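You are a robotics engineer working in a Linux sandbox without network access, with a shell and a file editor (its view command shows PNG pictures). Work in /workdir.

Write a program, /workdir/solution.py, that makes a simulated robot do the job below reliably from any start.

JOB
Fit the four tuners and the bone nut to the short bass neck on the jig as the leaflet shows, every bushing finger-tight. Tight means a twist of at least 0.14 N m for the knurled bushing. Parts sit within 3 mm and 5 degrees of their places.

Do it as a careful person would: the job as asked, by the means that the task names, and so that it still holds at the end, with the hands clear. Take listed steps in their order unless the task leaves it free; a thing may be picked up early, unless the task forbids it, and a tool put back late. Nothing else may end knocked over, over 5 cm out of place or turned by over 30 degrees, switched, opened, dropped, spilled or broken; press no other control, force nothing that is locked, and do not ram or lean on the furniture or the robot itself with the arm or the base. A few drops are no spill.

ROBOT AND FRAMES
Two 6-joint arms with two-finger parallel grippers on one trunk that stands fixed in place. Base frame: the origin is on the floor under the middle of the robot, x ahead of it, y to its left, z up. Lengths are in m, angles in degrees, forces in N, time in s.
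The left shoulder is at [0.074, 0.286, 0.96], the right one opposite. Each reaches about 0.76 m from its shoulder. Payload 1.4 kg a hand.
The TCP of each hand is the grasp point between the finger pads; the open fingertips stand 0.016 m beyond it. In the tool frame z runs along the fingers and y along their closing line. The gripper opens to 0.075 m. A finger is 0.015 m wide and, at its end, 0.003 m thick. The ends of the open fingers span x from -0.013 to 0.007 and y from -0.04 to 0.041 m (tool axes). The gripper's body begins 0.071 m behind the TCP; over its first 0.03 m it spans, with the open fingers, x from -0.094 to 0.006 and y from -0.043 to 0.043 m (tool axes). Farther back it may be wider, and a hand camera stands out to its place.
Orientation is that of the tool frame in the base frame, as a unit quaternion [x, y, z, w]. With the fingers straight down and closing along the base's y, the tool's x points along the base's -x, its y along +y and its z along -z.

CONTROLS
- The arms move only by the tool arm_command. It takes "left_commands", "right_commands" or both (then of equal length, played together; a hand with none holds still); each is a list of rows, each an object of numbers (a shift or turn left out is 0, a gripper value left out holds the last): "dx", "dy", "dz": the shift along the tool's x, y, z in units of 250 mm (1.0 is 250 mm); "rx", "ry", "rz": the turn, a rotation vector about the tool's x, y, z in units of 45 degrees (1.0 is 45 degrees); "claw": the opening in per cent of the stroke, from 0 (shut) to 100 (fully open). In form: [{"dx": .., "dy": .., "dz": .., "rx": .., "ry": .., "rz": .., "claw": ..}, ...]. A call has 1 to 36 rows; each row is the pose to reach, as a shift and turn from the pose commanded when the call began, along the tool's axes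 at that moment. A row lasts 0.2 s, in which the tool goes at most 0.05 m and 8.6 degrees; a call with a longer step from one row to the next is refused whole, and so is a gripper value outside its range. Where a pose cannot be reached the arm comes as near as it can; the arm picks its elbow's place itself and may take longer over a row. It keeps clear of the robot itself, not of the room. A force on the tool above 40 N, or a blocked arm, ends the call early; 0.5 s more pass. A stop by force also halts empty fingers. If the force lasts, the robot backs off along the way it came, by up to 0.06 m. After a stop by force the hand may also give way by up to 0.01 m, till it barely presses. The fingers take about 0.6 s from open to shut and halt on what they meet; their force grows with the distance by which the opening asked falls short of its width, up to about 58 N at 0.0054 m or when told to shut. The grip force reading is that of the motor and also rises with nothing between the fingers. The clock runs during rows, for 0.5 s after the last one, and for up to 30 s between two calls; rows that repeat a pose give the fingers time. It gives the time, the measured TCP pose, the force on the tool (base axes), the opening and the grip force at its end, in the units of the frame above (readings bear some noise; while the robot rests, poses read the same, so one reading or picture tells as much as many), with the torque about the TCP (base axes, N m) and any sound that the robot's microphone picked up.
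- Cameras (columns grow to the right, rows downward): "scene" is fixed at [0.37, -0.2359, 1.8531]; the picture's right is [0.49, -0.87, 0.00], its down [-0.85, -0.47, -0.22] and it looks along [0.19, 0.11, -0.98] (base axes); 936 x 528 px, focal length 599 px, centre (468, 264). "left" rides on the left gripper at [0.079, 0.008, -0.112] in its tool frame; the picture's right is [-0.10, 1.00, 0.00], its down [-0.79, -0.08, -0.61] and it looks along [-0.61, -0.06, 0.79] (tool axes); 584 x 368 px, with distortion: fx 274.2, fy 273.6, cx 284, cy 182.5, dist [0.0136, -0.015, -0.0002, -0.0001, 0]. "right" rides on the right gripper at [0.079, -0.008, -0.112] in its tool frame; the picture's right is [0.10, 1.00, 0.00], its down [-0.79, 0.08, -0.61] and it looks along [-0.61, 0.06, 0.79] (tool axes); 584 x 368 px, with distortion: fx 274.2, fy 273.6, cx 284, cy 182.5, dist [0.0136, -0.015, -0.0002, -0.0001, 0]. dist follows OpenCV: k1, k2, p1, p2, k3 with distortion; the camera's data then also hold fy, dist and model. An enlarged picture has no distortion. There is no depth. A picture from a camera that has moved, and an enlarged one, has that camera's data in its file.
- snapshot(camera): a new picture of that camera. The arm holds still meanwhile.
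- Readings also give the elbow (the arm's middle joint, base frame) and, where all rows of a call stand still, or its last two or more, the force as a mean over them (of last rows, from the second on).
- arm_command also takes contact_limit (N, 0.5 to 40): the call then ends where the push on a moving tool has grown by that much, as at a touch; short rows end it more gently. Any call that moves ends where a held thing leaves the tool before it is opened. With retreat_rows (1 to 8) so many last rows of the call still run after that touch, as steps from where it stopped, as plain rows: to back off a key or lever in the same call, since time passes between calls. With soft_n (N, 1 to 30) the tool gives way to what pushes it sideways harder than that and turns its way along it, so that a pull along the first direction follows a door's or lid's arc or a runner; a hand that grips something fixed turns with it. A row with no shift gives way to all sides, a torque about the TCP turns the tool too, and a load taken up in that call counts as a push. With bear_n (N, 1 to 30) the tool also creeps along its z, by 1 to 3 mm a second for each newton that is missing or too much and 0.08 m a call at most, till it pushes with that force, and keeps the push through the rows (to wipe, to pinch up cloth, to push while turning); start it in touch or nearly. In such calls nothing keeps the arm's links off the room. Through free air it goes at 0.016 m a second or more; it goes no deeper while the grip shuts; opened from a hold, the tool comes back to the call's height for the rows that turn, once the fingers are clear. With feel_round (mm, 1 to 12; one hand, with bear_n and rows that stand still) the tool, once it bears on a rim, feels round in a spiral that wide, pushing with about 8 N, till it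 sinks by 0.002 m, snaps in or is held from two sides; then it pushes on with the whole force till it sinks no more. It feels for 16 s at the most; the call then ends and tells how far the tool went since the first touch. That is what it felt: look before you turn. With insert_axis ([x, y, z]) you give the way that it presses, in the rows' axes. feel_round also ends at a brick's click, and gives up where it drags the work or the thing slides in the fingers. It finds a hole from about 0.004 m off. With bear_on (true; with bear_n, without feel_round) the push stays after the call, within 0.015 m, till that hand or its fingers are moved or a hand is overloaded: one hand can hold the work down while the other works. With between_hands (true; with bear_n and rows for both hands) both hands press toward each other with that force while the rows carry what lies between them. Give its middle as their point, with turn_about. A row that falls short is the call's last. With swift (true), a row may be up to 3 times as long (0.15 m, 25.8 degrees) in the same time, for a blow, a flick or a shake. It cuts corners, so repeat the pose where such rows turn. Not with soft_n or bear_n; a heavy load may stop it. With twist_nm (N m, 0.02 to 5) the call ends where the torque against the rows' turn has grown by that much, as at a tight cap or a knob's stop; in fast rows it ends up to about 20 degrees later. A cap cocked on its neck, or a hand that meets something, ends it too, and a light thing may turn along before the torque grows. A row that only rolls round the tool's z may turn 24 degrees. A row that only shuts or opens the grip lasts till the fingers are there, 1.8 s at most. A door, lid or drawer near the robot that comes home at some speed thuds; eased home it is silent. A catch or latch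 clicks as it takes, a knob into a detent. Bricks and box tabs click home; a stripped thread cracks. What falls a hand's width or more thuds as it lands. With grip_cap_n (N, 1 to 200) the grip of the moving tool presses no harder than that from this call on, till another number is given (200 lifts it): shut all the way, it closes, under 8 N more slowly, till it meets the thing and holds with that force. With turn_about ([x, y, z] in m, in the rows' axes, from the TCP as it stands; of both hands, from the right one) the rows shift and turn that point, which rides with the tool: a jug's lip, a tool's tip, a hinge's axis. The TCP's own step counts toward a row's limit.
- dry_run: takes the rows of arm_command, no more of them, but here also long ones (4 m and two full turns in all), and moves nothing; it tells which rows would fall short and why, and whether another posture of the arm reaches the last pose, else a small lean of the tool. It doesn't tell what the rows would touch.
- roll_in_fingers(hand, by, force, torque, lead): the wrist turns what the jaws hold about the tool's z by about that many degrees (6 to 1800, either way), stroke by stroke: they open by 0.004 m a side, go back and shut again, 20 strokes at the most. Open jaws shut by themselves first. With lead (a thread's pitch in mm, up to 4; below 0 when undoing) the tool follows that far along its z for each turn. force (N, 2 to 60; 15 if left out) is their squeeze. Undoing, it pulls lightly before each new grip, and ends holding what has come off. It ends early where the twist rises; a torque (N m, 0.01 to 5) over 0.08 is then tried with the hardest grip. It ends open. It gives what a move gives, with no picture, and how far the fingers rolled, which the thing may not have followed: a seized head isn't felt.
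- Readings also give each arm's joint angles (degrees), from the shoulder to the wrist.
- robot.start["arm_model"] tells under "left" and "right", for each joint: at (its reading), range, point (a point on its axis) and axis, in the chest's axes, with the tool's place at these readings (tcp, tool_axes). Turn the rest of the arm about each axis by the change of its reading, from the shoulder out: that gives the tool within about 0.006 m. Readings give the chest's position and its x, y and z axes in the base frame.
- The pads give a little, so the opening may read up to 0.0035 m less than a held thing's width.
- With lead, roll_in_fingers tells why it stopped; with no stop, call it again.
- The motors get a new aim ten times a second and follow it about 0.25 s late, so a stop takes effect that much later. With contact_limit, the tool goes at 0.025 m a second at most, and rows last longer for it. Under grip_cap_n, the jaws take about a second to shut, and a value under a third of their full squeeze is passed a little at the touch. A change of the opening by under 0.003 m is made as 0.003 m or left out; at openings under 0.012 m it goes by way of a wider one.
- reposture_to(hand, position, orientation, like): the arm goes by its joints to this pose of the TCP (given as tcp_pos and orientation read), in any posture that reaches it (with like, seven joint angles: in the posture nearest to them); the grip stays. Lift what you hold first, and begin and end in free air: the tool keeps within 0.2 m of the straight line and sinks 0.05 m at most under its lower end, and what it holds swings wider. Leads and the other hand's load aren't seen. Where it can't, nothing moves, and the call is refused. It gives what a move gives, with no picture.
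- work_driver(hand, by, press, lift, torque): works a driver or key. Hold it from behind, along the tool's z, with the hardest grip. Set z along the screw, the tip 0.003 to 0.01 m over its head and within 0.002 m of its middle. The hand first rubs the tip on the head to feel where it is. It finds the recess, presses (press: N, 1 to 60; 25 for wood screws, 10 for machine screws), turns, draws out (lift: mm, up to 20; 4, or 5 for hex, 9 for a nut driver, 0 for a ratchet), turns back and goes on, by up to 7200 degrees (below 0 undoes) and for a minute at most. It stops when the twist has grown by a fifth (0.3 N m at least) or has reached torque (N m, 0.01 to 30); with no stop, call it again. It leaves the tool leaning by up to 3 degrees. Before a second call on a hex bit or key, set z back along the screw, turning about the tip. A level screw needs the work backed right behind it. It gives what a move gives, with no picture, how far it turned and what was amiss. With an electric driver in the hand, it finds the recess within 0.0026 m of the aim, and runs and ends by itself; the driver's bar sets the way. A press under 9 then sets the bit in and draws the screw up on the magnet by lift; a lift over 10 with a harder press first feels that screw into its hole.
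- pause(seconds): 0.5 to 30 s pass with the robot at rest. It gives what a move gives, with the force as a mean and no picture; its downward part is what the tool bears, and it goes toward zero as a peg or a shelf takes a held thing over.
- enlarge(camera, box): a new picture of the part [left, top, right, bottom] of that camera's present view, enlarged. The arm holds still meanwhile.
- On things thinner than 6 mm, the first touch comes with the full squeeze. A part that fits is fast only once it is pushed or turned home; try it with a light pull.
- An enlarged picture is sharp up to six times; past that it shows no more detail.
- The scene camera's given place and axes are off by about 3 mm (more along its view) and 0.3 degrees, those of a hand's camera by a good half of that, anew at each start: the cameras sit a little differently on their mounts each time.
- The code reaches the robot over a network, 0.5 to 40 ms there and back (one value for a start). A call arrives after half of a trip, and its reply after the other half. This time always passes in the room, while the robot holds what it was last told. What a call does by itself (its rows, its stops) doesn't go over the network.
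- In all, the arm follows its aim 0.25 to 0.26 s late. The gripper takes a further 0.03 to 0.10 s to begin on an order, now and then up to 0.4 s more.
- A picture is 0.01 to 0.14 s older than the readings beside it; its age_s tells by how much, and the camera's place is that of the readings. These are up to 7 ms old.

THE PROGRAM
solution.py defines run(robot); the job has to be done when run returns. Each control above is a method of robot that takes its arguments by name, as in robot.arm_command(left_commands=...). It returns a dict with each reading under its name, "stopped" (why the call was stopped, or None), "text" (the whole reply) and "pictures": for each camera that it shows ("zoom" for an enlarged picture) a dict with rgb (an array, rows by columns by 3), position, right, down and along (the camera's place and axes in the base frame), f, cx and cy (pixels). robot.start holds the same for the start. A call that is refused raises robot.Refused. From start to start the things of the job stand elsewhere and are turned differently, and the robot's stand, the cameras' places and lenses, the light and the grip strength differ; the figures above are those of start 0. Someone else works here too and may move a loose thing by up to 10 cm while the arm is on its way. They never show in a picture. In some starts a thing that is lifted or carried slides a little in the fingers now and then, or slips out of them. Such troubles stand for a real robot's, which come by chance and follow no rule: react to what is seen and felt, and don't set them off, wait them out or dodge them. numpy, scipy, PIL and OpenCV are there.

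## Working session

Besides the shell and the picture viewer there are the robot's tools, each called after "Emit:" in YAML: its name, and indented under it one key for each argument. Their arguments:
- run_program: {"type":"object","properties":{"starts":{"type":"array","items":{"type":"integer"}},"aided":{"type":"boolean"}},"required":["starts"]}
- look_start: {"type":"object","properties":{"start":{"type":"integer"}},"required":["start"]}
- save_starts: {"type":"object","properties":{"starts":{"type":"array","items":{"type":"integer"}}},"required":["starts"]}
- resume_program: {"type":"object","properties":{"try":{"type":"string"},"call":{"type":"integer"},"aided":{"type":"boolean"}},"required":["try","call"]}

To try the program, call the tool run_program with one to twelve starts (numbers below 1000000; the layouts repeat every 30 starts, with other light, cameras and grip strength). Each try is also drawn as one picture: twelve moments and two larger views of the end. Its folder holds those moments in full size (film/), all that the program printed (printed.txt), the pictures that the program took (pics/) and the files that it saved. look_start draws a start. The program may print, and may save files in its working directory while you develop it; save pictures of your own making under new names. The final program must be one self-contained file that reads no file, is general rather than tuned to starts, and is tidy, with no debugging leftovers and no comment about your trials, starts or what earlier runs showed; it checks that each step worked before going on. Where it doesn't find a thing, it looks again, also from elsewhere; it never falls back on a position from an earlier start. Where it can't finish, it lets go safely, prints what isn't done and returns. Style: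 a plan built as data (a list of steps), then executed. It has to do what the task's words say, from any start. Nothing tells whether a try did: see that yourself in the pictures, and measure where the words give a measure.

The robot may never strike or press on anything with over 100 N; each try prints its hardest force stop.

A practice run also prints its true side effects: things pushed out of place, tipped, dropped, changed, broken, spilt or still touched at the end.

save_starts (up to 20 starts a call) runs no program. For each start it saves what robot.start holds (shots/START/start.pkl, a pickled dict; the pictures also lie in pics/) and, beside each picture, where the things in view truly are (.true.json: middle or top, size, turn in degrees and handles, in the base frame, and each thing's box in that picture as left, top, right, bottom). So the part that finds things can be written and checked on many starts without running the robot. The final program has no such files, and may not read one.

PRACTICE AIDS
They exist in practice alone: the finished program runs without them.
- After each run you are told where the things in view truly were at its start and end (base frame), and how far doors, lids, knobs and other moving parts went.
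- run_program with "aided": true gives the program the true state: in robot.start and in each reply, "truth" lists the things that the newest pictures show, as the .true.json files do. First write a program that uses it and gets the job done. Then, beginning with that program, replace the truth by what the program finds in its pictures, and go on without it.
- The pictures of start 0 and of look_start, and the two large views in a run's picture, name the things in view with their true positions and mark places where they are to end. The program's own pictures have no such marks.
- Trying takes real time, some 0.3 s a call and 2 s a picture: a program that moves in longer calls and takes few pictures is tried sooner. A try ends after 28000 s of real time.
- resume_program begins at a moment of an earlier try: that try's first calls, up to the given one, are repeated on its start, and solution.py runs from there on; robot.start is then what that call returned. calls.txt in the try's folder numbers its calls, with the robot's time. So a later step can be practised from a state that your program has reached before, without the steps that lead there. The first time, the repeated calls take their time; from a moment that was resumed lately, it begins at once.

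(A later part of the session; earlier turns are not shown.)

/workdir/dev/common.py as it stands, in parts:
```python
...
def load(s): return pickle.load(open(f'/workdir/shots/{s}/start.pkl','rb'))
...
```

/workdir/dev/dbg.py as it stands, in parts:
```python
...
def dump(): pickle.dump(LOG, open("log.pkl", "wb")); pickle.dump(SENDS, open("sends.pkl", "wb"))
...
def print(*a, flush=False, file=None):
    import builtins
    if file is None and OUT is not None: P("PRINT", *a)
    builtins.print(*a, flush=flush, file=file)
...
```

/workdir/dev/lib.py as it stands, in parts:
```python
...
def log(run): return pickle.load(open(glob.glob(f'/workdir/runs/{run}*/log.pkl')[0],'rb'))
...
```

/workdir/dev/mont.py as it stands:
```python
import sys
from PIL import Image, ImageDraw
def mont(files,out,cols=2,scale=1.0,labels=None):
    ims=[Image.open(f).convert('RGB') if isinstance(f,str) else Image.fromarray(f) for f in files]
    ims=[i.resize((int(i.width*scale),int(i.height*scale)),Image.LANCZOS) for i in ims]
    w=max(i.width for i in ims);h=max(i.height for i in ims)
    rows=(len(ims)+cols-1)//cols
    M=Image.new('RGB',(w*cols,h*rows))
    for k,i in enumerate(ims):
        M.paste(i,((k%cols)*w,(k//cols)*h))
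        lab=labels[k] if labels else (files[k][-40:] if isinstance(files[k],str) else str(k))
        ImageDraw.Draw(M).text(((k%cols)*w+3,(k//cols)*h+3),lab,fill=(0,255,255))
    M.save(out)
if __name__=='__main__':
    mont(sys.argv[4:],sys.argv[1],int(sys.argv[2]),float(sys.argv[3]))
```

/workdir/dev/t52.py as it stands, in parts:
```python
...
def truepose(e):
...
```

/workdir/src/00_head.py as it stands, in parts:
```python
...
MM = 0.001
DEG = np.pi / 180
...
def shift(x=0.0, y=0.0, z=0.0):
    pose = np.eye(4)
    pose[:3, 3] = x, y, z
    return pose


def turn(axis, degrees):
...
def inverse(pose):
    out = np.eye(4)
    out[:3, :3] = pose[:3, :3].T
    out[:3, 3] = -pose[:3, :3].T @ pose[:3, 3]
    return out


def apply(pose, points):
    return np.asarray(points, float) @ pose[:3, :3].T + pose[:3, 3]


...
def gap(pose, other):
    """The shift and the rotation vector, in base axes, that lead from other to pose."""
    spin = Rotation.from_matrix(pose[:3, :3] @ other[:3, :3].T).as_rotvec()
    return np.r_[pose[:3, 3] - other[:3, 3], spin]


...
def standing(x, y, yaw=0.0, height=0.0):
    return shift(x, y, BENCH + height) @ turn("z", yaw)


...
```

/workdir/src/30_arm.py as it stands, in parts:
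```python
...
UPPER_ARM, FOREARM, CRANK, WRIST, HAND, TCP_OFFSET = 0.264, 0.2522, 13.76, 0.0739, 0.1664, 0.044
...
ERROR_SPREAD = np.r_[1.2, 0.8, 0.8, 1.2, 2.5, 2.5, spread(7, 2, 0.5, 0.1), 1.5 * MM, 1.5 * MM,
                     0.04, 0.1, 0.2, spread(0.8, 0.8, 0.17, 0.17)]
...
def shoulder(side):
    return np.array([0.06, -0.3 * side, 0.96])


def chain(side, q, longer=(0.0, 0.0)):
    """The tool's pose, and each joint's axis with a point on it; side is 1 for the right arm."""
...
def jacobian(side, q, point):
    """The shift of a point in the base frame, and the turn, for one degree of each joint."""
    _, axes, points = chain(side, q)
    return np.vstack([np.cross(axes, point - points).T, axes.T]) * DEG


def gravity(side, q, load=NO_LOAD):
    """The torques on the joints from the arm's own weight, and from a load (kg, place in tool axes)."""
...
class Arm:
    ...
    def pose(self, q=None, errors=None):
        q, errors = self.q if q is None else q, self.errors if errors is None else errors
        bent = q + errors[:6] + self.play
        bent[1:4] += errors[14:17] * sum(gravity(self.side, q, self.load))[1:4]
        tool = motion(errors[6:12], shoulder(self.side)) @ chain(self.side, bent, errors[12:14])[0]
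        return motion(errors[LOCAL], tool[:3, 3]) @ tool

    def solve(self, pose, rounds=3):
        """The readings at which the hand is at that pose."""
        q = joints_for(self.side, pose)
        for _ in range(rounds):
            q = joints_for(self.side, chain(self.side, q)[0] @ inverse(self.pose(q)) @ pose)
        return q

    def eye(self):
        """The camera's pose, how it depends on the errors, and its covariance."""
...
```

```bash
cd /workdir; paste <(cut -c7-230 runs/028_start4/log.txt | tail -n +2) <(tail -n 41 runs/028_start4/calls.txt); head -1 runs/028_start4/log.txt
```

```text
 age 0.021 given-q [ 0. -0. -0. -0.  0.  0.] true-filter [-21.4  -7.6 -22.2  -0.5   3.7  -0.2] q 0.85	29 44.1 s snapshot
 age 0.025 given-q [-0.3  0.1 -0.1 -0.   0.1  0. ] true-filter [-20.3  -7.2 -20.2  -0.4   3.4  -0.2] q 0.83	30 44.1 s snapshot
 age 0.051 given-q [-0.3 -0.1 -0.3 -0.   0.1  0. ] true-filter [-19.7  -7.  -19.1  -0.4   3.3  -0.2] q 0.84	31 44.2 s snapshot
 age 0.034 given-q [-0.3 -0.1 -0.3 -0.   0.1  0. ] true-filter [-18.3  -6.8 -17.   -0.3   2.9  -0.2] q 0.81	32 44.3 s snapshot
 age 0.028 given-q [-0.3 -0.1 -0.2 -0.   0.1  0. ] true-filter [-16.8  -6.6 -14.7  -0.2   2.6  -0.2] q 0.80	33 44.3 s snapshot
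 age 0.021 given-q [-0.3 -0.  -0.1 -0.   0.1  0. ] true-filter [-15.4  -6.4 -12.5  -0.1   2.1  -0.1] q 0.79	34 44.4 s snapshot
 age 0.047 given-q [-0.3 -0.1 -0.2 -0.   0.1  0. ] true-filter [-14.8  -6.2 -11.3  -0.    2.   -0.1] q 0.79	35 44.4 s snapshot
 age 0.031 given-q [-0.4 -0.1 -0.3 -0.   0.1  0. ] true-filter [-13.4  -5.9  -9.2   0.    1.6  -0.2] q 0.79	36 44.5 s snapshot
 age 0.024 given-q [-0.5 -0.1 -0.4 -0.   0.1  0. ] true-filter [-12.   -5.7  -7.2   0.1   1.2  -0.1] q 0.79	37 44.5 s snapshot
 age 0.051 given-q [-0.5 -0.1 -0.5 -0.   0.2  0. ] true-filter [-11.3  -5.6  -6.1   0.2   1.1  -0.1] q 0.78	38 44.6 s snapshot
 age 0.044 given-q [-0.5 -0.1 -0.4 -0.   0.2  0. ] true-filter [-9.9 -5.3 -4.   0.2  0.7 -0.2] q 0.77	39 44.7 s snapshot
 age 0.027 given-q [-0.5 -0.1 -0.3 -0.   0.1  0. ] true-filter [-8.3 -5.  -1.8  0.2  0.5 -0.2] q 0.76	40 44.7 s snapshot
 age 0.02 given-q [-0.1  0.   0.2  0.   0.1  0. ] true-filter [-6.9 -4.8  0.5  0.4  0.2 -0.1] q 0.74	41 44.8 s snapshot
 age 0.047 given-q [ 0.6  0.2  1.9  0.  -0.2  0. ] true-filter [-6.1 -4.7  1.4  0.4  0.  -0.1] q 0.74	42 44.8 s snapshot
 age 0.04 given-q [ 1.1  0.3  2.5  0.1 -0.3  0. ] true-filter [-5.2 -4.6  2.8  0.5 -0.2 -0.1] q 0.75	43 44.9 s snapshot
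 age 0.023 given-q [ 1.3  0.3  2.5  0.1 -0.3  0. ] true-filter [-5.  -4.6  3.   0.4 -0.2 -0.1] q 0.74	44 45.0 s snapshot
 age 0.05 given-q [ 1.3  0.3  2.5  0.1 -0.3  0. ] true-filter [-5.  -4.5  3.1  0.4 -0.2 -0.1] q 0.73	45 45.0 s snapshot
 age 0.043 given-q [ 1.2  0.3  2.5  0.1 -0.3  0. ] true-filter [-5.1 -4.5  3.1  0.4 -0.2 -0.1] q 0.73	46 45.1 s snapshot
 age 0.036 given-q [ 1.2  0.3  2.5  0.1 -0.2  0. ] true-filter [-5.1 -4.5  3.   0.4 -0.2 -0.1] q 0.74	47 45.1 s snapshot
 age 0.03 given-q [ 1.2  0.3  2.5  0.1 -0.2  0.1] true-filter [-5.1 -4.5  3.   0.4 -0.2 -0.1] q 0.75	48 45.2 s snapshot
 age 0.046 given-q [ 1.2  0.3  2.5  0.1 -0.2  0.1] true-filter [-5.1 -4.5  3.   0.4 -0.2 -0.1] q 0.72	49 45.2 s snapshot
 age 0.033 given-q [ 1.2  0.3  2.5  0.1 -0.2  0.1] true-filter [-5.1 -4.6  3.   0.5 -0.2 -0.1] q 0.74	50 45.4 s snapshot
 age 0.019 given-q [ 1.2  0.3  2.5  0.1 -0.2  0.1] true-filter [-5.1 -4.5  3.   0.4 -0.3 -0.1] q 0.74	51 45.5 s snapshot
 age 0.029 given-q [ 1.2  0.3  2.5  0.1 -0.2  0.1] true-filter [-5.1 -4.5  3.   0.4 -0.2 -0.1] q 0.73	52 45.6 s snapshot
 age 0.039 given-q [ 1.2  0.3  2.5  0.1 -0.2  0.1] true-filter [-5.1 -4.5  3.   0.4 -0.2 -0.1] q 0.73	53 45.7 s snapshot
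 age 0.025 given-q [ 1.2  0.3  2.5  0.1 -0.2  0.1] true-filter [-5.1 -4.5  3.   0.4 -0.2 -0.1] q 0.74	54 45.8 s snapshot
 age 0.045 given-q [ 1.2  0.3  2.5  0.1 -0.3  0.1] true-filter [-5.1 -4.5  3.   0.4 -0.2 -0.1] q 0.74	55 45.9 s snapshot
 age 0.032 given-q [ 1.3  0.3  2.5  0.1 -0.3  0.1] true-filter [-5.1 -4.4  3.   0.4 -0.2 -0.1] q 0.74	56 46.1 s snapshot
 age 0.052 given-q [ 1.3  0.3  2.5  0.1 -0.3  0.1] true-filter [-5.1 -4.5  3.   0.4 -0.2 -0.1] q 0.74	57 46.2 s snapshot
 age 0.028 given-q [ 1.3  0.3  2.5  0.1 -0.3  0.1] true-filter [-5.1 -4.5  3.   0.4 -0.3 -0.1] q 0.74	58 46.3 s snapshot
 age 0.048 given-q [ 1.3  0.3  2.5  0.1 -0.3  0.1] true-filter [-5.  -4.4  3.   0.4 -0.2 -0.1] q 0.76	59 46.4 s snapshot
 age 0.034 given-q [ 1.3  0.3  2.5  0.1 -0.3  0.1] true-filter [-5.1 -4.4  3.   0.4 -0.3 -0.1] q 0.74	60 46.5 s snapshot
 age 0.021 given-q [ 1.3  0.4  2.5  0.1 -0.3  0.1] true-filter [-5.  -4.4  3.   0.4 -0.2 -0.1] q 0.74	61 46.6 s snapshot
 age 0.031 given-q [ 1.3  0.4  2.5  0.1 -0.3  0.1] true-filter [-5.  -4.4  3.   0.4 -0.2 -0.1] q 0.73	62 46.8 s snapshot
 age 0.051 given-q [ 1.3  0.4  2.5  0.1 -0.3  0.1] true-filter [-5.  -4.4  2.9  0.4 -0.3 -0.1] q 0.75	63 46.9 s snapshot
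 age 0.037 given-q [ 1.3  0.4  2.5  0.1 -0.3  0.1] true-filter [-5.  -4.4  3.   0.5 -0.2 -0.1] q 0.75	64 47.0 s snapshot
 age 0.047 given-q [ 1.3  0.4  2.5  0.1 -0.3  0.1] true-filter [-5.  -4.4  3.   0.4 -0.2 -0.1] q 0.74	65 47.1 s snapshot
 age 0.033 given-q [ 1.3  0.4  2.5  0.1 -0.3  0.1] true-filter [-5.  -4.4  3.   0.5 -0.2 -0.1] q 0.74	66 47.2 s snapshot
 age 0.02 given-q [ 1.3  0.4  2.5  0.1 -0.3  0.1] true-filter [-5.  -4.4  3.   0.4 -0.3 -0.1] q 0.74	67 47.4 s snapshot
 age 0.04 given-q [ 1.3  0.4  2.5  0.1 -0.3  0.1] true-filter [-5.  -4.4  3.   0.4 -0.2 -0.1] q 0.74	68 47.5 s snapshot
	69 48.6 s pause
[0 0s] start 44.0 48.6
```

```bash
cd /workdir/dev; cat > t53.py <<'E'
from lib import *
np.set_printoptions(precision=1,linewidth=220,formatter={'float':lambda x:'%6.1f'%x})
def show(r,a,b):
    S=pickle.load(open(glob.glob(f'/workdir/runs/{r}*/sends.pkl')[0],'rb'))
    print(r)
    for s in S:
        if a<=s['n']<=b:
            print(s['n'],s['by'],'pace',s['pace'],'q0',s['q0'],'aim0',s['aim0'])
            for x in s['aims']: print('      aim',x)
            print('      q1 ',s['q1'],'F',s['force'])
show('026_start4',27,32);show('026_start5',199,200);show('026_start11',130,132)
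E
python t53.py; grep -n "HALT" -A1 -B4 ../runs/026_start6/log.txt ../runs/026_start11/log.txt | cut -c1-330 | head -40
```

```text
026_start4
27 ['follow', 'rise', 'take'] pace 1.0 q0 [ -32.0   45.4   90.3   10.7   78.0  -19.2] aim0 [ -31.9   45.3   90.7   10.0   77.7  -18.7]
      aim [ -32.0   42.3   90.0   12.1   77.9  -19.1]
      aim [ -32.0   41.0   90.0   13.1   77.9  -19.1]
      q1  [ -32.0   43.1   90.1   12.8   78.0  -19.2] F [0.8, 1.4, -2.2]
28 ['follow', 'travel', 'insert'] pace 1.0 q0 [ -32.0   43.1   90.1   12.8   78.0  -19.2] aim0 [ -32.0   41.0   90.0   13.1   77.9  -19.1]
      aim [ -32.0   39.4   89.8   14.6   77.9  -19.1]
      aim [ -30.4   43.5   86.1   16.0   79.0  -17.8]
      aim [ -12.5   63.6   45.0   35.6   85.1   -5.9]
      q1  [ -12.1   62.4   46.0   35.5   84.5   -6.5] F [-5.0, -0.7, -0.7]
30 ['step', 'settle', 'settle'] pace 1.0 q0 [ -12.1   62.4   46.0   35.5   84.5   -6.5] aim0 [ -12.5   63.6   45.0   35.6   85.1   -5.9]
      aim [ -13.1   64.4   45.7   28.1   85.4   -6.4]
      q1  [ -12.8   62.9   45.2   30.3   85.2   -6.5] F [-2.2, -0.1, 0.4]
31 ['step', 'settle', 'settle'] pace 1.0 q0 [ -12.8   62.9   45.2   30.3   85.2   -6.5] aim0 [ -13.1   64.4   45.7   28.1   85.4   -6.4]
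      aim [ -12.8   66.8   38.9   35.0   85.1   -7.4]
      q1  [ -12.7   65.0   40.8   34.3   85.1   -6.6] F [-6.7, -1.1, -1.3]
32 ['step', 'settle', 'settle'] pace 1.0 q0 [ -12.7   65.0   40.8   34.3   85.1   -6.6] aim0 [ -12.8   66.8   38.9   35.0   85.1   -7.4]
      aim [ -12.7   68.4   35.7   37.0   85.0   -7.6]
      q1  [ -12.6   67.0   36.8   36.5   85.1   -7.2] F [-6.2, -2.3, -0.7]
026_start5
199 ['follow', 'rise', 'take'] pace 1.0 q0 [  13.5   33.2  122.8   -5.9   67.0  -31.8] aim0 [  13.4   34.2  122.5   -5.9   66.2  -31.6]
      aim [  13.4   30.3  122.5   -3.6   66.9  -31.9]
      aim [  13.4   28.5  122.5   -2.0   66.9  -31.9]
      q1  [  13.5   29.5  122.9   -2.8   67.1  -31.8] F [0.1, 0.4, -1.2]
200 ['follow', 'travel', 'insert'] pace 1.0 q0 [  13.5   29.5  122.9   -2.8   67.1  -31.8] aim0 [  13.4   28.5  122.5   -2.0   66.9  -31.9]
      aim [  13.5   25.7  122.5    0.0   66.9  -31.9]
      aim [  11.3   29.0  118.8    1.6   67.8  -31.1]
      aim [  -3.4   39.1   96.2   13.7   69.5  -28.9]
      aim [  -4.0   40.6   93.2   15.1   69.8  -28.5]
      aim [ -13.7   66.2   41.3   39.0   75.1  -20.9]
      q1  [ -13.8   66.2   37.5   39.8   74.4  -21.7] F [1.0, 0.6, 1.2]
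026_start11
130 ['press', 'press', 'insert'] pace 1.0 q0 [  13.2   81.9   21.3   34.3  123.0   27.5] aim0 [  13.2   81.7   19.8   35.4  123.2   27.6]
      aim [  13.2   81.1   21.0   33.3  123.3   27.6]
      aim [  13.2   82.8   21.0   33.3  123.3   27.6]
      aim [  13.2   83.2   21.0   33.3  123.3   27.6]
      aim [  13.2   83.6   21.0   33.3  123.3   27.6]
      aim [  13.2   84.0   21.0   33.3  123.3   27.6]
      aim [  13.2   84.4   21.0   33.3  123.3   27.6]
      q1  [  13.3   83.4   19.9   35.1  123.1   27.5] F [-2.2, 0.7, 1.8]
132 ['follow', 'rise', 'insert'] pace 1.0 q0 [  13.3   83.4   19.9   35.1  123.1   27.5] aim0 [  13.2   84.4   21.0   33.3  123.3   27.6]
      aim [  13.3   80.0   19.6   35.7  123.4   27.6]
      q1  [  13.3   80.5   16.8   36.7  123.0   27.5] F [-1.4, 1.1, -0.1]
../runs/026_start6/log.txt-183-[214 318s] look l [-0.   0.   0.2 -0.   0.  -0. ] q 0.60 n 283 cpu 0.2
../runs/026_start6/log.txt-184-[215 318s]  refit neck [-0.2 -0.6 -1.   0.1 -0.3  0.1] q 0.81 n 995 at [ 1.1 -1.4 67.4]
../runs/026_start6/log.txt-185-[215 318s]   head [ 0.5 -1.4 43.4 -0.  -4.6  0.1] w 44.1 F [-0.7, 0.0, -4.2] lag [ 0.1 -2.  -1.8 -2.4 -1.5 -0.4]
../runs/026_start6/log.txt-186-[219 324s]   ! stopped in row 3 (left hand): the arm was blocked; the commanded pose is now the measured one []
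../runs/026_start6/log.txt:187:[219 324s]   HALT time_s: 324.3 | left_tcp_pos: [0.6872, 0.0866, 0.8482] | left_orientation: [0.688, 0.591, -0.04, 0.419] | left_ft_force: [1.1, 0.3, -2.5] | left_mean force: [4.74, -1.18, -4.7] | left_moment: [0.03, -0.05, -0.04] | left_grip_width: 0.0441 | left_grip_force: 55
../runs/026_start6/log.txt-188-[219 324s] PRINT the neck over the posts: the left arm was stopped: stopped in row 3 (left hand): the arm was blocked; the commanded pose is now the measured one
--
../runs/026_start11/log.txt-238-[265 367s] look r [ 0.2 -0.5 -0.3  0.  -0.  -0. ] q 0.78 n 441 cpu 0.6
../runs/026_start11/log.txt-239-[266 367s]  refit neck [-3.6  0.5  0.   0.2 -0.2  0. ] q 0.93 n 966 at [-108.1   43.7   37.4]
../runs/026_start11/log.txt-240-[266 367s]   head [-105.3   43.5   12.4    0.9   -1.5    2.6] w 46.0 F [4.3, 2.6, -5.4] lag [ 0.  -3.6 -0.  -2.5 -0.8 -0. ]
../runs/026_start11/log.txt-241-[267 371s]   ! stopped in row 7 (right hand): the arm was blocked; the commanded pose is now the measured one []
../runs/026_start11/log.txt:242:[267 371s]   HALT time_s: 370.6 | left_tcp_pos: [0.0932, 0.4938, 1.0019] | left_orientation: [-0.641, 0.757, 0.085, 0.094] | left_ft_force: [0.0, -0.2, 0.1] | left_mean force: [0.37, -0.61, -0.9] | left_moment: [-0.04, -0.02, 0.03] | left_grip_width: 0.03 | left_grip_force: 0.0
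../runs/026_start11/log.txt-243-[267 371s] PRINT the neck over the posts: the right arm was stopped: stopped in row 7 (right hand): the arm was blocked; the commanded pose is now the measured one
--
../runs/026_start11/log.txt-257-[301 424s] look r [ 0.3 -0.7 -0.8 -0.  -0.  -0.1] q 0.77 n 402 cpu 0.4
../runs/026_start11/log.txt-258-[302 424s]  refit neck [-2.7 -0.1  0.1  0.2 -0.1 -0.1] q 0.93 n 971 at [-105.5   48.9   27.3]
../runs/026_start11/log.txt-259-[302 424s]   head [-101.6   48.8    3.     0.3   -0.5    3.4] w 46.0 F [4.5, 2.6, -4.5] lag [-0.  -4.  -0.  -2.6 -0.8  0.1]
../runs/026_start11/log.txt-260-[303 427s]   ! stopped in row 7 (right hand): the arm was blocked; the commanded pose is now the measured one []
../runs/026_start11/log.txt:261:[303 427s]   HALT time_s: 427.2 | left_tcp_pos: [0.0931, 0.4938, 1.0019] | left_orientation: [-0.641, 0.757, 0.085, 0.094] | left_ft_force: [-0.3, -0.4, 0.8] | left_mean force: [-0.22, -0.26, 0.11] | left_moment: [0.0, 0.0, -0.02] | left_grip_width: 0.03 | left_grip_force: 0.2 
../runs/026_start11/log.txt-262-[303 427s] PRINT the neck over the posts: the right arm was stopped: stopped in row 7 (right hand): the arm was blocked; the commanded pose is now the measured one
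--
../runs/026_start11/log.txt-276-[335 480s] look r [ 0.  -0.4 -0.8  0.   0.  -0. ] q 0.78 n 336 cpu 0.4
../runs/026_start11/log.txt-277-[336 480s]  refit neck [-3.5  0.5 -0.5  0.1  0.   0. ] q 0.92 n 957 at [-90.6  52.8  26.3]
../runs/026_start11/log.txt-278-[336 480s]   head [-88.3  52.7   2.1   0.2  -0.1   2.1] w 46.0 F [3.4, 1.3, -4.8] lag [ 0.1 -4.1 -0.1 -2.8 -0.9 -0. ]
../runs/026_start11/log.txt-279-[337 483s]   ! stopped in row 7 (right hand): the arm was blocked; the commanded pose is now the measured one []
../runs/026_start11/log.txt:280:[337 483s]   HALT time_s: 483.2 | left_tcp_pos: [0.0931, 0.4938, 1.0018] | left_orientation: [-0.641, 0.757, 0.085, 0.094] | left_ft_force: [0.7, 0.3, -0.6] | left_mean force: [-0.13, 0.06, 0.12] | left_moment: [-0.04, 0.02, 0.04] | left_grip_width: 0.03 | left_grip_force: 0.0 
../runs/026_start11/log.txt-281-[337 483s] PRINT the neck over the posts: the right arm was stopped: stopped in row 7 (right hand): the arm was blocked; the commanded pose is now the measured one
```

```bash
cd /workdir/dev; cat > t54.py <<'E'
from t52 import *
import os
from multiprocessing import Pool
def work(r):
    out=[];S=pickle.load(open(f'/workdir/runs/{r}/sends.pkl','rb'))
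    for e in log(r):
        if e['tag']=='look':
            try: a,tool,f=truepose(e)
            except Exception as x: continue
            s=[s for s in S if s['n']<e['n'] and s['side']==a.side]
            out.append(dict(run=r,n=e['n'],t=e['t'],side=a.side,q=a.q,play=a.play,tool=tool,filt=a.pose(),quality=f.quality,count=f.count,info=f.information,load=a.load,held=a.held and a.held.kind,mount=a.mount,errors=a.errors,last=s[-1] if s else None))
    return out
if __name__=='__main__':
    runs=[os.path.basename(p) for p in sorted(glob.glob('/workdir/runs/026_*'))]
    with Pool(2) as p: D=sum(p.map(work,runs),[])
    pickle.dump(D,open('looks26.pkl','wb'));print(len(D))
E
time OMP_NUM_THREADS=1 OPENBLAS_NUM_THREADS=1 python t54.py
```

```text
794
real	2m54.193s
user	5m31.085s
sys	0m8.527s
```

```bash
cd /workdir/dev; cat > t55.py <<'E'
from lib import *
np.set_printoptions(precision=1,linewidth=220,formatter={'float':lambda x:'%5.1f'%x})
D=pickle.load(open('looks26.pkl','rb'))
def six(g): return np.r_[g[:3] / MM, g[3:] / DEG]
for r in sys.argv[1:]:
    print(r);last=None
    for d in D:
        if d['run']=='026_start'+r and d['quality']>0.6 and d['count']>300:
            if last is not None and np.abs(d['q']-last).max()<9: continue
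            last=d['q']
            T=chain(d['side'],d['q'])[0];g=gap(d['tool'],T);R=turn('z',-d['side']*d['q'][0])[:3,:3]
            print('%3d'%d['n'],d['side'],np.round(d['q']).astype(int),'pos',g[:3]/MM,'rot(swing axes)',R@g[3:]/DEG,'rot(tool)',T[:3,:3].T@g[3:]/DEG,d['held'] or '')
    print('errors',np.r_[d['errors']/ERROR_SPREAD][:17])
E
python t55.py 4 5
```

```text
4
 14 -1 [-1 30 85 59 90  1] pos [  5.0  -4.6   1.5] rot(swing axes) [  2.3   6.5   0.4] rot(tool) [ -2.4   6.5  -0.2] 
 16 -1 [  0  23 101  23 103  28] pos [  6.4  -2.8 -14.5] rot(swing axes) [  1.6   6.8   1.2] rot(tool) [ -4.9   4.9   1.4] 
 18 -1 [ -7  25 104   8  69 -25] pos [  9.1  -7.0 -19.6] rot(swing axes) [  1.6   7.1   1.6] rot(tool) [  0.7   6.9  -2.7] 
 20 -1 [-32  40  89  16  78 -19] pos [  9.2 -17.5 -14.8] rot(swing axes) [  1.3   7.1   1.6] rot(tool) [  0.4   7.1  -2.0] 
 29 -1 [-12  62  46  36  84  -6] pos [-14.1 -16.3 -39.6] rot(swing axes) [  1.8  10.7   1.4] rot(tool) [ -1.0  10.9  -1.1] tuner
 54 -1 [-33  39  92  11  74 -24] pos [  9.2 -19.1 -16.5] rot(swing axes) [  1.4   7.3   1.8] rot(tool) [  0.7   7.2  -2.5] 
 61 -1 [-13  60  49  30  80 -12] pos [ -0.8 -14.7 -27.9] rot(swing axes) [  1.6   8.4   1.6] rot(tool) [ -0.5   8.6  -1.6] tuner
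 86 -1 [ -8  30 107  36  87 -98] pos [  6.6  -4.0  -3.6] rot(swing axes) [  2.3   6.7   1.0] rot(tool) [  6.9   1.5  -1.0] 
104 -1 [-16  18 127  -1  83 -10] pos [  6.6  -9.1 -16.3] rot(swing axes) [  1.6   6.9   1.7] rot(tool) [ -1.1   7.1  -1.2] 
113 -1 [-8 62 47 32 87 -3] pos [ -7.9 -10.2 -33.9] rot(swing axes) [  1.9   9.4   1.9] rot(tool) [ -2.2   9.4  -0.8] tuner
142 -1 [-8 60 56 25 86 -1] pos [  3.5  -9.4 -21.3] rot(swing axes) [  1.8   7.1   1.9] rot(tool) [ -2.5   7.1  -0.8] tuner
156 -1 [ -4  15 128  24  61 -81] pos [  6.5  -0.3  -8.8] rot(swing axes) [  2.6   7.1   1.0] rot(tool) [  5.5   3.7  -3.8] 
165 -1 [-3 63 46 35 86 -4] pos [ -3.5  -7.5 -23.6] rot(swing axes) [  1.9   7.8   1.3] rot(tool) [ -1.9   7.9  -0.5] tuner
221 -1 [ -3  20 128  21  61 -80] pos [  4.9   0.9  -7.4] rot(swing axes) [  2.9   7.0   0.9] rot(tool) [  5.4   4.0  -3.7] tuner
248 -1 [-4 62 48 33 86 -4] pos [  1.3  -6.4 -17.9] rot(swing axes) [  1.8   6.8   1.5] rot(tool) [ -1.8   6.9  -0.6] tuner
277 -1 [-38  22 121   1  85  -7] pos [ 11.1 -20.6 -15.2] rot(swing axes) [  1.1   6.9   1.8] rot(tool) [ -1.1   7.0  -1.4] 
289 -1 [ 1 61 49 33 88  1] pos [ -7.9  -4.3 -32.3] rot(swing axes) [  1.7   9.2   1.2] rot(tool) [ -2.2   9.2  -0.2] tuner
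312 -1 [ 15  41  88  22  68 -74] pos [  8.6   7.8 -17.0] rot(swing axes) [  2.5   7.6   1.6] rot(tool) [  5.9   4.8  -3.0] 
errors [  0.2   0.1   0.2   1.3   0.2  -0.2   1.0  -0.9  -2.1  -0.4  -1.6  -0.0  -0.0  -0.3   1.1   0.1   1.1]
5
 14 -1 [-2 31 85 59 89  0] pos [ -0.2   0.1   0.1] rot(swing axes) [ -0.8  -4.3   1.8] rot(tool) [  0.6  -4.4  -1.8] 
 16 -1 [  2  33  88  38 106  28] pos [ -0.2  -0.8   6.1] rot(swing axes) [ -1.5  -4.6   1.5] rot(tool) [  2.6  -3.1  -3.1] 
 18 -1 [ -5  35  89  23  73 -25] pos [ -3.2  -1.5   9.2] rot(swing axes) [ -1.4  -3.5   1.1] rot(tool) [ -1.1  -3.7  -0.6] 
 28 -1 [-10  69  34  42  92   0] pos [ -6.5   0.4  10.2] rot(swing axes) [ -1.3  -4.6   1.8] rot(tool) [  0.0  -4.5  -2.4] tuner
 85 -1 [ -12   31  105   52   55 -100] pos [ -1.1   3.5   1.1] rot(swing axes) [ -0.2  -3.1   1.4] rot(tool) [ -3.4   0.3   0.7] 
 95 -1 [-6 68 38 42 97  8] pos [ -6.2  -1.0   8.0] rot(swing axes) [ -1.3  -4.4   1.7] rot(tool) [  0.8  -4.1  -2.6] tuner
107 -1 [-24  18 126  19  60 -59] pos [ -1.5   4.7   5.4] rot(swing axes) [ -1.0  -3.3   1.2] rot(tool) [ -2.7  -2.4   0.4] 
116 -1 [-2 63 49 33 89 -4] pos [ -4.9  -3.1   8.9] rot(swing axes) [ -1.3  -4.2   1.3] rot(tool) [  0.1  -4.2  -1.7] tuner
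126 -1 [  7  22 118  38  55 -86] pos [ -1.6   0.6   2.8] rot(swing axes) [ -0.2  -3.3   1.6] rot(tool) [ -3.6  -0.4   0.5] 
136 -1 [ 2 66 42 39 91 -1] pos [ -6.2  -5.1   8.1] rot(swing axes) [ -1.3  -4.2   0.9] rot(tool) [  0.5  -4.2  -1.6] tuner
152 -1 [ 21  37  99  16  75 -73] pos [ -5.3  -3.2   9.2] rot(swing axes) [ -1.0  -3.5   1.3] rot(tool) [ -3.5  -1.3  -0.6] 
156 -1 [ 21  46  96  12  74 -74] pos [ -5.6  -4.3   9.2] rot(swing axes) [ -0.9  -3.5   1.2] rot(tool) [ -3.6  -1.3  -0.5] 
166 -1 [ 21  36  92  23  75 -74] pos [ -5.1  -1.3   8.6] rot(swing axes) [ -1.2  -3.1   1.4] rot(tool) [ -3.2  -1.3  -1.0] neck
191 -1 [ 18  58  57  36  76 -76] pos [ -7.1  -2.3   9.3] rot(swing axes) [ -0.9  -4.0   1.7] rot(tool) [ -4.2  -1.1  -0.9] 
193 -1 [ 13  25 123   2  67 -33] pos [ -3.9  -4.0   8.7] rot(swing axes) [ -0.9  -3.1   0.9] rot(tool) [ -1.5  -3.0   0.1] 
249 -1 [ 12  34 119   0  63 -40] pos [ -4.3  -1.5   9.4] rot(swing axes) [ -1.0  -2.8   1.4] rot(tool) [ -1.9  -2.7  -0.3] 
256 -1 [-14  67  36  40  73 -22] pos [ -3.5   2.0  15.9] rot(swing axes) [ -1.5  -4.8   1.1] rot(tool) [ -1.4  -4.9  -0.3] washer
281 -1 [ 22  29 115   7  73 -27] pos [ -4.5  -6.1   8.8] rot(swing axes) [ -1.0  -3.4   1.2] rot(tool) [ -1.4  -3.4  -0.4] 
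318 -1 [-7 63 43 39 87 -8] pos [ -3.1  -0.1  10.9] rot(swing axes) [ -1.8  -4.3   0.6] rot(tool) [  0.5  -4.5  -1.3] washer
335 -1 [ 28  30 112   6  77 -20] pos [ -6.2  -6.7   9.1] rot(swing axes) [ -1.0  -3.2   1.2] rot(tool) [ -1.0  -3.4  -0.8] 
343 -1 [ -5  63  42  40  81 -15] pos [ -5.8   0.1   9.1] rot(swing axes) [ -1.7  -4.0   0.9] rot(tool) [ -0.2  -4.3  -1.0] washer
356 -1 [ 34  35 104   8  80 -16] pos [ -7.4  -7.5   9.2] rot(swing axes) [ -1.1  -3.2   1.3] rot(tool) [ -0.8  -3.4  -1.1] 
errors [  0.2   0.1   0.2   1.3   0.2  -0.2   1.0  -0.9  -2.1  -0.4  -1.6  -0.0  -0.0  -0.3   1.1   0.1   1.1]
```

```bash
cd /workdir/dev; cat > t56.py <<'E'
from lib import *
from scipy.optimize import least_squares
np.set_printoptions(precision=1,linewidth=220,formatter={'float':lambda x:'%5.1f'%x})
D=pickle.load(open('looks26.pkl','rb'))
def six(g): return np.r_[g[:3] / MM, g[3:] / DEG]
def steady(d):
    s=d['last']
    return s is None or abs(s['q0'][2]-s['q1'][2])<1.5 or min(s['q0'][2],s['q1'][2])>70
def model(kind,d,p,lam=0.0,w=0.2):
    q,side=d['q'],d['side']
    b=q+p[:6]+d['play']; b[1:4]+=p[12:15]*sum(gravity(side,q,d['load']))[1:4]
    c=p[6:9]*MM
    if kind=='shift': T=shift(*c)@chain(side,b)[0]
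    else:
        at=b if kind=='dlsb' else q
        J=jacobian(side,at,chain(side,at)[0][:3,3])/DEG; J[3:]*=w
        T=chain(side,b+J.T@np.linalg.solve(J@J.T+lam**2*np.eye(6),np.r_[c,0,0,0])/DEG)[0]
    return standing(.6+p[9]*MM,p[10]*MM,p[11])@inverse(standing(.6,0))@T
P0=np.r_[np.zeros(12),.07,0,.2];SP=np.r_[[5]*6,[40]*3,5,5,.3,.04,.1,.2]
def fit(E,kind,**k):
    def res(p): return np.r_[np.concatenate([six(gap(d['tool'],model(kind,d,p,**k)))/[1,1,1,.25,.25,.25] for d in E]),(p-P0)/SP]
    r=least_squares(res,P0,loss='soft_l1',x_scale=SP,max_nfev=25)
    return r.x,r.cost,res(r.x)[:-15].reshape(-1,6)*[1,1,1,.25,.25,.25]
def data(r,side=-1):
    E=[];last=None
    for d in D:
        if d['run']=='026_start'+r and d['side']==side and d['quality']>0.6 and d['count']>350 and steady(d) and d['held']!='neck':
            if last is not None and np.abs(d['q']-last).max()<2.5: continue
            last=d['q'];E.append(d)
    return E
if __name__=='__main__':
  for r in sys.argv[1:]:
    E=data(r);print('start',r,len(E),'q2 range',min(d['q'][2] for d in E))
    for kind,k in [('shift',{}),('dls',dict(lam=.005)),('dls',dict(lam=.02)),('dls',dict(lam=.04))]:
        p,c,R=fit(E,kind,**k);print(kind,k,'cost %.0f'%c,p[:12],'rms',np.sqrt((R**2).mean(0)))
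E
time python t56.py 4 5 11 7 0
```

```text
start 4 31 q2 range 43.78050636169953
shift {} cost 96 [  0.8   1.0  -2.8   7.8   2.7   1.0  25.4  -4.7  -5.9   0.3  -0.1  -0.0] rms [  1.3   2.3   1.2   0.3   0.2   0.2]
dls {'lam': 0.005} cost 69 [  0.6   0.2  -0.4   6.4   2.6   0.9  25.7  -1.5  -1.5   7.8  -3.2   0.0] rms [  0.8   1.4   1.0   0.4   0.2   0.2]
dls {'lam': 0.02} cost 66 [  0.6  -0.7  -0.5   7.4   2.5   0.9  25.8  -4.2  -5.2   9.2  -0.9  -0.1] rms [  0.7   1.4   0.9   0.3   0.2   0.2]
dls {'lam': 0.04} cost 72 [  0.6  -1.1  -1.2   8.4   2.6   0.9  17.6  -3.9  -8.8  16.6  -1.3  -0.1] rms [  0.9   1.4   1.0   0.3   0.2   0.2]
start 5 34 q2 range 34.04234716348223
shift {} cost 85 [  0.4  -0.2  -1.0  -3.6  -0.1   2.1 -19.2   3.5  -0.6  -0.3   0.1   0.0] rms [  1.6   1.5   0.7   0.2   0.3   0.1]
dls {'lam': 0.005} cost 49 [  0.3   0.1   0.2  -4.5  -0.1   2.1 -19.5   3.4   2.9   3.2  -0.3  -0.0] rms [  0.7   0.8   0.5   0.3   0.2   0.1]
dls {'lam': 0.02} cost 49 [  0.4  -0.6  -0.3  -3.7  -0.2   2.1  15.0   3.1   0.1 -30.8   0.8   0.1] rms [  0.7   0.8   0.7   0.2   0.2   0.2]
dls {'lam': 0.04} cost 54 [  0.4  -0.9  -0.5  -3.2  -0.2   2.0  10.3   1.8  -1.2 -26.1   1.8   0.0] rms [  1.0   0.9   0.8   0.2   0.2   0.2]
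start 11 21 q2 range 19.88893609560675
shift {} cost 87 [ -0.1  -0.4  -0.8  -1.9  -0.5   1.7 -22.0  -0.7   0.7  -0.3  -0.0   0.0] rms [  1.7   2.3   0.8   0.2   0.7   0.2]
dls {'lam': 0.005} cost 85 [  0.0  -0.7  -0.3  -2.3  -0.6   1.7  -5.3   1.1   1.0 -14.8  -1.0   0.1] rms [  1.4   2.4   0.8   0.2   0.7   0.2]
dls {'lam': 0.02} cost 91 [ -0.1  -0.3  -0.8  -2.0  -0.5   1.7  -1.4  -2.0   1.1 -20.9   1.6   0.0] rms [  1.7   2.3   0.8   0.2   0.7   0.2]
dls {'lam': 0.04} cost 90 [ -0.1  -0.3  -0.9  -2.0  -0.6   1.7  -1.5  -1.8   1.1 -21.0   1.4   0.0] rms [  1.7   2.3   0.8   0.2   0.7   0.2]
start 7 36 q2 range 26.875036222186836
shift {} cost 112 [  0.2  -1.5   0.5   4.1   0.4  -0.8  24.5   4.0  -4.9   0.3   0.1  -0.0] rms [  2.6   1.6   1.1   0.3   0.2   0.2]
dls {'lam': 0.005} cost 95 [  0.0  -1.4   0.8   3.7   0.4  -0.8  14.5  -0.5  -3.2  10.8   2.7  -0.2] rms [  0.8   1.5   1.1   0.4   0.2   0.2]
dls {'lam': 0.02} cost 114 [  0.0  -1.7   0.6   4.2   0.4  -0.8   5.4   0.1  -5.1  19.2   2.2  -0.2] rms [  2.4   1.6   1.1   0.3   0.2   0.2]
dls {'lam': 0.04} cost 114 [ -0.0  -1.7   0.6   4.3   0.3  -0.8   3.8  -1.9  -5.3  20.5   3.5  -0.2] rms [  2.5   1.6   1.1   0.3   0.2   0.2]
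start 0 46 q2 range 20.886913988619103
shift {} cost 105 [  0.6  -1.2   0.3   3.1   1.4   2.0  14.5   0.3  -5.4   0.2   0.0  -0.0] rms [  2.2   0.9   0.8   0.2   0.3   0.3]
dls {'lam': 0.005} cost 85 [  0.6  -1.2   0.6   2.8   1.5   2.0   9.6   0.3  -4.4   6.1  -0.6  -0.1] rms [  0.7   0.9   0.8   0.2   0.3   0.3]
dls {'lam': 0.02} cost 101 [  0.6  -1.4   0.4   3.1   1.5   2.0   6.8   0.5  -5.3   8.8  -0.7  -0.1] rms [  1.8   0.8   0.8   0.2   0.3   0.3]
dls {'lam': 0.04} cost 103 [  0.6  -1.3   0.4   3.1   1.5   2.0   4.4   0.2  -5.1  11.2  -0.6  -0.1] rms [  2.0   0.8   0.8   0.2   0.3   0.3]
real	0m51.205s
user	0m50.829s
sys	0m0.083s
```

```bash
cd /workdir/dev; cat > t57.py <<'E'
from t56 import *
def wristr(side,T):
    w=apply(T,(-TCP_OFFSET,0,-HAND))-shoulder(side);sw=np.arctan2(w[1],w[0])/DEG;l=turn('z',-sw)@T;p=np.arctan2(l[0,2],l[2,2])
    return np.hypot(np.hypot(*w[:2])-0.02-WRIST*np.sin(p),w[2]-WRIST*np.cos(p))
for r in sys.argv[1:]:
    E=[d for d in data(r) if d['q'][2]>62];p,c,R=fit(E,'shift');print('start',r,len(E),p[:15],'rms',np.sqrt((R**2).mean(0)))
    rows=[]
    for d in D:
        if d['run']=='026_start'+r and d['side']==-1 and d['quality']>0.6 and d['count']>300 and d['q'][2]<70 and d['held']!='neck':
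            T=model('shift',d,p);g=six(gap(d['tool'],T));s=d['last']
            rows.append((d['q'][2],'%3d q2 %5.1f from %5.1f  r_read %5.1f r_model %5.1f r_true %5.1f'%(d['n'],d['q'][2],s['q0'][2],wristr(-1,chain(-1,d['q'])[0])/MM,wristr(-1,T)/MM,wristr(-1,d['tool'])/MM),g))
    rows.sort(key=lambda x:-x[0]);last=99
    for q2,t,g in rows:
        if last-q2>1.6 or abs(g[4])>1: print(t,g);last=q2
E
python t57.py 4 5 7 0 11
```

```text
start 4 15 [  0.4  -1.3  -0.1   7.2   2.4   0.9  35.4  -5.0  -6.9   0.4  -0.1  -0.0   0.1   0.1   0.3] rms [  0.7   1.6   0.6   0.3   0.2   0.2]
150 q2  59.3 from  58.7  r_read 476.0 r_model 509.3 r_true 503.2 [ -2.7  -1.4   1.1   0.4  -0.8   0.2]
144 q2  56.5 from  56.0  r_read 480.7 r_model 513.9 r_true 507.0 [ -3.2  -1.2   1.5   0.4  -0.9   0.1]
 71 q2  54.9 from  54.8  r_read 483.3 r_model 515.3 r_true 509.2 [ -3.4  -3.6  -0.7   0.3  -0.4   0.0]
218 q2  50.2 from  50.0  r_read 490.3 r_model 524.2 r_true 516.2 [ -5.2  -2.6   1.1   0.2  -0.7  -0.1]
289 q2  49.0 from 119.3  r_read 492.0 r_model 525.7 r_true 517.1 [-14.4  -2.6 -15.1   0.2   1.9  -0.4]
116 q2  46.9 from  46.4  r_read 494.8 r_model 527.6 r_true 519.8 [ -5.6  -1.1   0.4   0.4  -0.5   0.2]
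113 q2  46.9 from 127.2  r_read 494.8 r_model 527.2 r_true 518.1 [-14.6  -3.5 -15.7   0.1   2.0   0.2]
 29 q2  46.0 from  90.1  r_read 495.9 r_model 527.8 r_true 516.8 [-20.5  -7.7 -22.8  -0.5   3.3  -0.1]
310 q2  43.8 from  45.0  r_read 498.6 r_model 532.0 r_true 521.9 [ -7.8  -1.3  -3.6   0.3  -0.4  -0.3]
start 5 21 [  0.3  -0.9   0.2  -4.2  -0.2   2.0 -15.3   3.1   1.2  -0.2   0.0   0.0   0.1   0.0   0.6] rms [  0.5   0.6   0.6   0.2   0.2   0.1]
191 q2  57.2 from  46.9  r_read 479.6 r_model 463.7 r_true 458.6 [ -1.7   0.7   2.4  -0.2  -0.9   0.3]
116 q2  49.2 from 126.2  r_read 491.7 r_model 476.3 r_true 471.3 [ -2.3  -2.4   1.4   0.1  -0.7   0.1]
269 q2  45.2 from  44.3  r_read 496.9 r_model 482.7 r_true 477.5 [ -2.7   1.0   1.5  -0.1  -0.8   0.2]
346 q2  43.4 from  42.3  r_read 499.1 r_model 483.9 r_true 478.8 [ -2.6  -0.1   1.5  -0.0  -0.7  -0.0]
138 q2  41.2 from  41.9  r_read 501.5 r_model 485.7 r_true 479.9 [ -3.4  -0.5   0.6  -0.0  -0.6   0.3]
258 q2  39.0 from  36.3  r_read 503.7 r_model 489.6 r_true 483.1 [ -4.0   0.8   1.0  -0.1  -0.8   0.2]
101 q2  37.3 from  37.3  r_read 505.3 r_model 490.0 r_true 482.8 [ -4.5  -1.8   1.4  -0.0  -0.7   0.2]
256 q2  36.3 from 118.8  r_read 506.3 r_model 492.4 r_true 486.3 [ -0.9   2.6   7.6   0.3  -1.8   0.2]
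 58 q2  34.5 from  36.8  r_read 507.8 r_model 493.0 r_true 484.2 [ -6.7  -1.1   0.6  -0.0  -0.6   0.3]
 28 q2  33.6 from  76.6  r_read 508.5 r_model 494.0 r_true 485.8 [ -4.5  -1.1   2.9   0.2  -1.0   0.5]
start 7 17 [  0.3  -2.3   1.0   3.8   0.5  -0.7  26.4   3.0  -3.8   0.3   0.0  -0.0   0.2  -0.0   0.2] rms [  0.8   1.3   0.8   0.4   0.2   0.1]
374 q2  60.9 from  61.0  r_read 473.1 r_model 497.0 r_true 500.2 [  2.1   3.1   0.7  -0.3  -0.5  -0.4]
366 q2  58.3 from  57.9  r_read 477.7 r_model 501.9 r_true 505.1 [  2.5   3.0   2.1  -0.1  -0.6  -0.4]
 84 q2  56.4 from  56.2  r_read 480.9 r_model 505.4 r_true 504.5 [  1.0   1.9   4.8   0.2  -0.6   0.4]
124 q2  54.3 from  54.0  r_read 484.2 r_model 508.4 r_true 505.5 [  0.6   0.8   4.4  -0.2  -0.9  -0.0]
117 q2  53.8 from  53.5  r_read 485.0 r_model 509.1 r_true 506.0 [  0.7   1.2   4.6  -0.2  -1.0  -0.0]
 29 q2  51.9 from 117.3  r_read 487.9 r_model 512.4 r_true 510.6 [ -0.1  -0.9   4.1  -0.2  -0.6   0.0]
346 q2  50.0 from  50.0  r_read 490.6 r_model 515.0 r_true 513.5 [ -0.2   0.9   2.7  -0.3  -0.5  -0.3]
268 q2  49.6 from  49.6  r_read 491.2 r_model 514.9 r_true 510.4 [ -0.6   3.9   3.8  -0.2  -1.0  -0.1]
331 q2  47.2 from 107.0  r_read 494.4 r_model 518.6 r_true 517.8 [ -0.5   3.6   4.0  -0.4  -0.5   0.0]
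401 q2  44.9 from  44.8  r_read 497.3 r_model 521.8 r_true 521.5 [ -0.0   3.7   2.2  -0.2  -0.3  -0.2]
352 q2  41.8 from  41.4  r_read 500.9 r_model 516.7 r_true 510.3 [ -2.5   8.4   1.2   0.5   0.0  -0.2]
162 q2  38.8 from  41.1  r_read 503.9 r_model 525.7 r_true 519.9 [ -1.6   6.4   1.7  -0.1  -0.6   0.2]
198 q2  35.6 from 104.6  r_read 506.9 r_model 531.4 r_true 529.0 [-13.8   2.1 -10.5   0.0   3.1   0.4]
205 q2  27.3 from  28.2  r_read 512.6 r_model 537.5 r_true 527.0 [ -9.2   2.3   2.6  -0.3  -0.5  -0.1]
start 0 21 [  0.6  -1.4   0.3   2.9   1.4   1.9  15.4  -0.2  -4.8   0.2  -0.0  -0.0   0.1  -0.0   0.3] rms [  0.8   0.7   0.5   0.2   0.1   0.2]
270 q2  68.1 from  67.5  r_read 459.2 r_model 469.1 r_true 468.5 [ -2.0  -0.0   0.6   0.2   0.1   0.1]
174 q2  63.8 from  56.3  r_read 467.7 r_model 481.3 r_true 479.5 [ -1.7  -0.4   0.7   0.1  -0.2   0.0]
172 q2  56.3 from  56.5  r_read 481.1 r_model 494.9 r_true 493.4 [  0.2   1.0   1.1  -0.2  -0.4   0.5]
 20 q2  54.2 from  97.8  r_read 484.4 r_model 498.2 r_true 497.7 [  0.3  -0.8   0.6  -0.2  -0.2   0.2]
303 q2  52.6 from  55.6  r_read 486.8 r_model 500.7 r_true 501.2 [  2.2   1.9   3.5  -0.3  -0.3   0.4]
265 q2  50.4 from  50.6  r_read 490.0 r_model 504.3 r_true 504.6 [  0.8   0.4   1.5  -0.2  -0.1   0.4]
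522 q2  48.2 from  49.4  r_read 493.1 r_model 507.4 r_true 507.1 [  0.4  -0.6   3.0  -0.3  -0.2   0.2]
191 q2  46.6 from  45.9  r_read 495.2 r_model 509.2 r_true 507.8 [ -0.1  -0.2   2.7  -0.3  -0.4   0.2]
440 q2  44.9 from  44.9  r_read 497.3 r_model 511.6 r_true 512.0 [  0.2  -0.9   0.8  -0.2   0.0   0.1]
103 q2  43.2 from  43.0  r_read 499.3 r_model 513.5 r_true 513.5 [  0.6   0.4   3.0  -0.2  -0.2   0.1]
 65 q2  41.4 from  41.2  r_read 501.3 r_model 516.0 r_true 514.9 [  0.5  -0.3   3.0  -0.4  -0.4  -0.2]
588 q2  39.6 from  38.6  r_read 503.1 r_model 517.5 r_true 516.7 [ -0.3  -0.8   2.8  -0.4  -0.2   0.3]
611 q2  35.8 from  34.6  r_read 506.7 r_model 520.9 r_true 519.8 [ -1.1   0.4  -0.1  -0.4   0.1   0.3]
614 q2  34.1 from  34.0  r_read 508.1 r_model 522.4 r_true 520.3 [ -2.0   0.8  -0.1  -0.3   0.1   0.3]
600 q2  32.1 from  31.3  r_read 509.6 r_model 524.0 r_true 521.2 [ -2.3  -0.3   0.0  -0.4  -0.1   0.2]
577 q2  29.8 from  29.5  r_read 511.2 r_model 525.6 r_true 521.7 [ -3.1  -0.3   1.4  -0.5  -0.2   0.2]
628 q2  21.5 from  21.3  r_read 515.0 r_model 529.4 r_true 518.3 [-10.5   0.1  -1.4  -0.3  -0.1   0.1]
start 11 8 [ -0.1  -0.6  -0.4  -2.3  -0.7   1.7 -20.6   0.4   1.2  -0.3   0.0   0.0   0.1  -0.0   0.8] rms [  1.7   2.5   0.9   0.2   0.1   0.1]
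104 q2  65.6 from  50.1  r_read 464.3 r_model 444.5 r_true 447.7 [  2.9   4.2  -0.2   0.3   0.2   0.2]
155 q2  62.9 from  62.9  r_read 469.5 r_model 449.3 r_true 452.6 [  3.3   4.0  -1.0   0.4  -0.0  -0.0]
102 q2  50.1 from  50.1  r_read 490.5 r_model 470.6 r_true 468.8 [ -0.2   0.8   1.2   0.2  -0.5   0.4]
 96 q2  50.0 from  50.3  r_read 490.6 r_model 470.5 r_true 476.4 [  0.8   0.5   1.0   0.2   1.4   0.3]
 80 q2  47.2 from  47.3  r_read 494.4 r_model 474.3 r_true 481.4 [  1.5   0.5   2.2   0.2   1.5   0.2]
 82 q2  47.0 from  47.2  r_read 494.6 r_model 474.5 r_true 479.8 [  0.8   0.3   2.2   0.4   1.2   0.6]
 84 q2  46.6 from  47.0  r_read 495.1 r_model 475.0 r_true 481.4 [  0.6   0.6   1.6   0.2   1.5   0.3]
 73 q2  46.3 from  46.5  r_read 495.5 r_model 475.4 r_true 480.5 [  0.7  -0.7   2.1   0.4   1.1   0.4]
 75 q2  46.1 from  46.3  r_read 495.8 r_model 475.7 r_true 480.6 [  0.1  -1.4   1.5   0.4   1.2   0.4]
 89 q2  45.9 from  46.5  r_read 496.0 r_model 475.9 r_true 481.4 [  1.2   1.0   1.9   0.1   1.1   0.2]
 91 q2  45.4 from  45.9  r_read 496.7 r_model 476.5 r_true 482.8 [  0.8   0.5   1.4   0.2   1.5   0.3]
225 q2  43.5 from  43.2  r_read 498.9 r_model 479.0 r_true 480.6 [  2.6   0.3   1.2   0.2  -0.3   0.1]
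 31 q2  39.6 from  64.2  r_read 503.2 r_model 483.2 r_true 482.1 [  0.7  -4.6   0.6   0.0  -0.6  -0.3]
 46 q2  37.4 from  37.1  r_read 505.3 r_model 485.1 r_true 484.0 [  0.6  -2.1   0.9  -0.2  -0.5  -0.1]
193 q2  31.3 from  31.4  r_read 510.2 r_model 490.4 r_true 496.2 [  0.5  -4.9  -0.5   0.1   1.2  -0.1]
197 q2  31.0 from  31.2  r_read 510.4 r_model 490.6 r_true 496.1 [  0.5  -4.7  -0.3   0.1   1.0   0.0]
199 q2  29.4 from  31.0  r_read 511.4 r_model 491.6 r_true 496.2 [ -0.3  -4.2  -0.8   0.1   1.1  -0.1]
174 q2  27.7 from  21.9  r_read 512.4 r_model 492.6 r_true 495.4 [ -2.0  -2.6  -0.5   0.1   1.0   0.3]
186 q2  24.7 from  23.6  r_read 513.8 r_model 494.0 r_true 496.1 [ -2.2  -2.2  -0.3   0.2   1.0   0.1]
181 q2  23.0 from  24.2  r_read 514.5 r_model 494.6 r_true 497.3 [ -2.7  -2.4  -0.4   0.1   1.2   0.1]
129 q2  21.3 from  19.9  r_read 515.1 r_model 495.2 r_true 490.3 [ -2.7  -1.9  -0.0  -0.1  -0.8  -0.1]
125 q2  19.9 from  20.8  r_read 515.5 r_model 495.5 r_true 498.2 [ -2.4  -1.7  -1.3   0.1   1.2   0.1]
133 q2  16.8 from  19.9  r_read 516.0 r_model 496.2 r_true 498.4 [ -6.8  -0.1 -28.8   0.9   3.5  -0.2]
```

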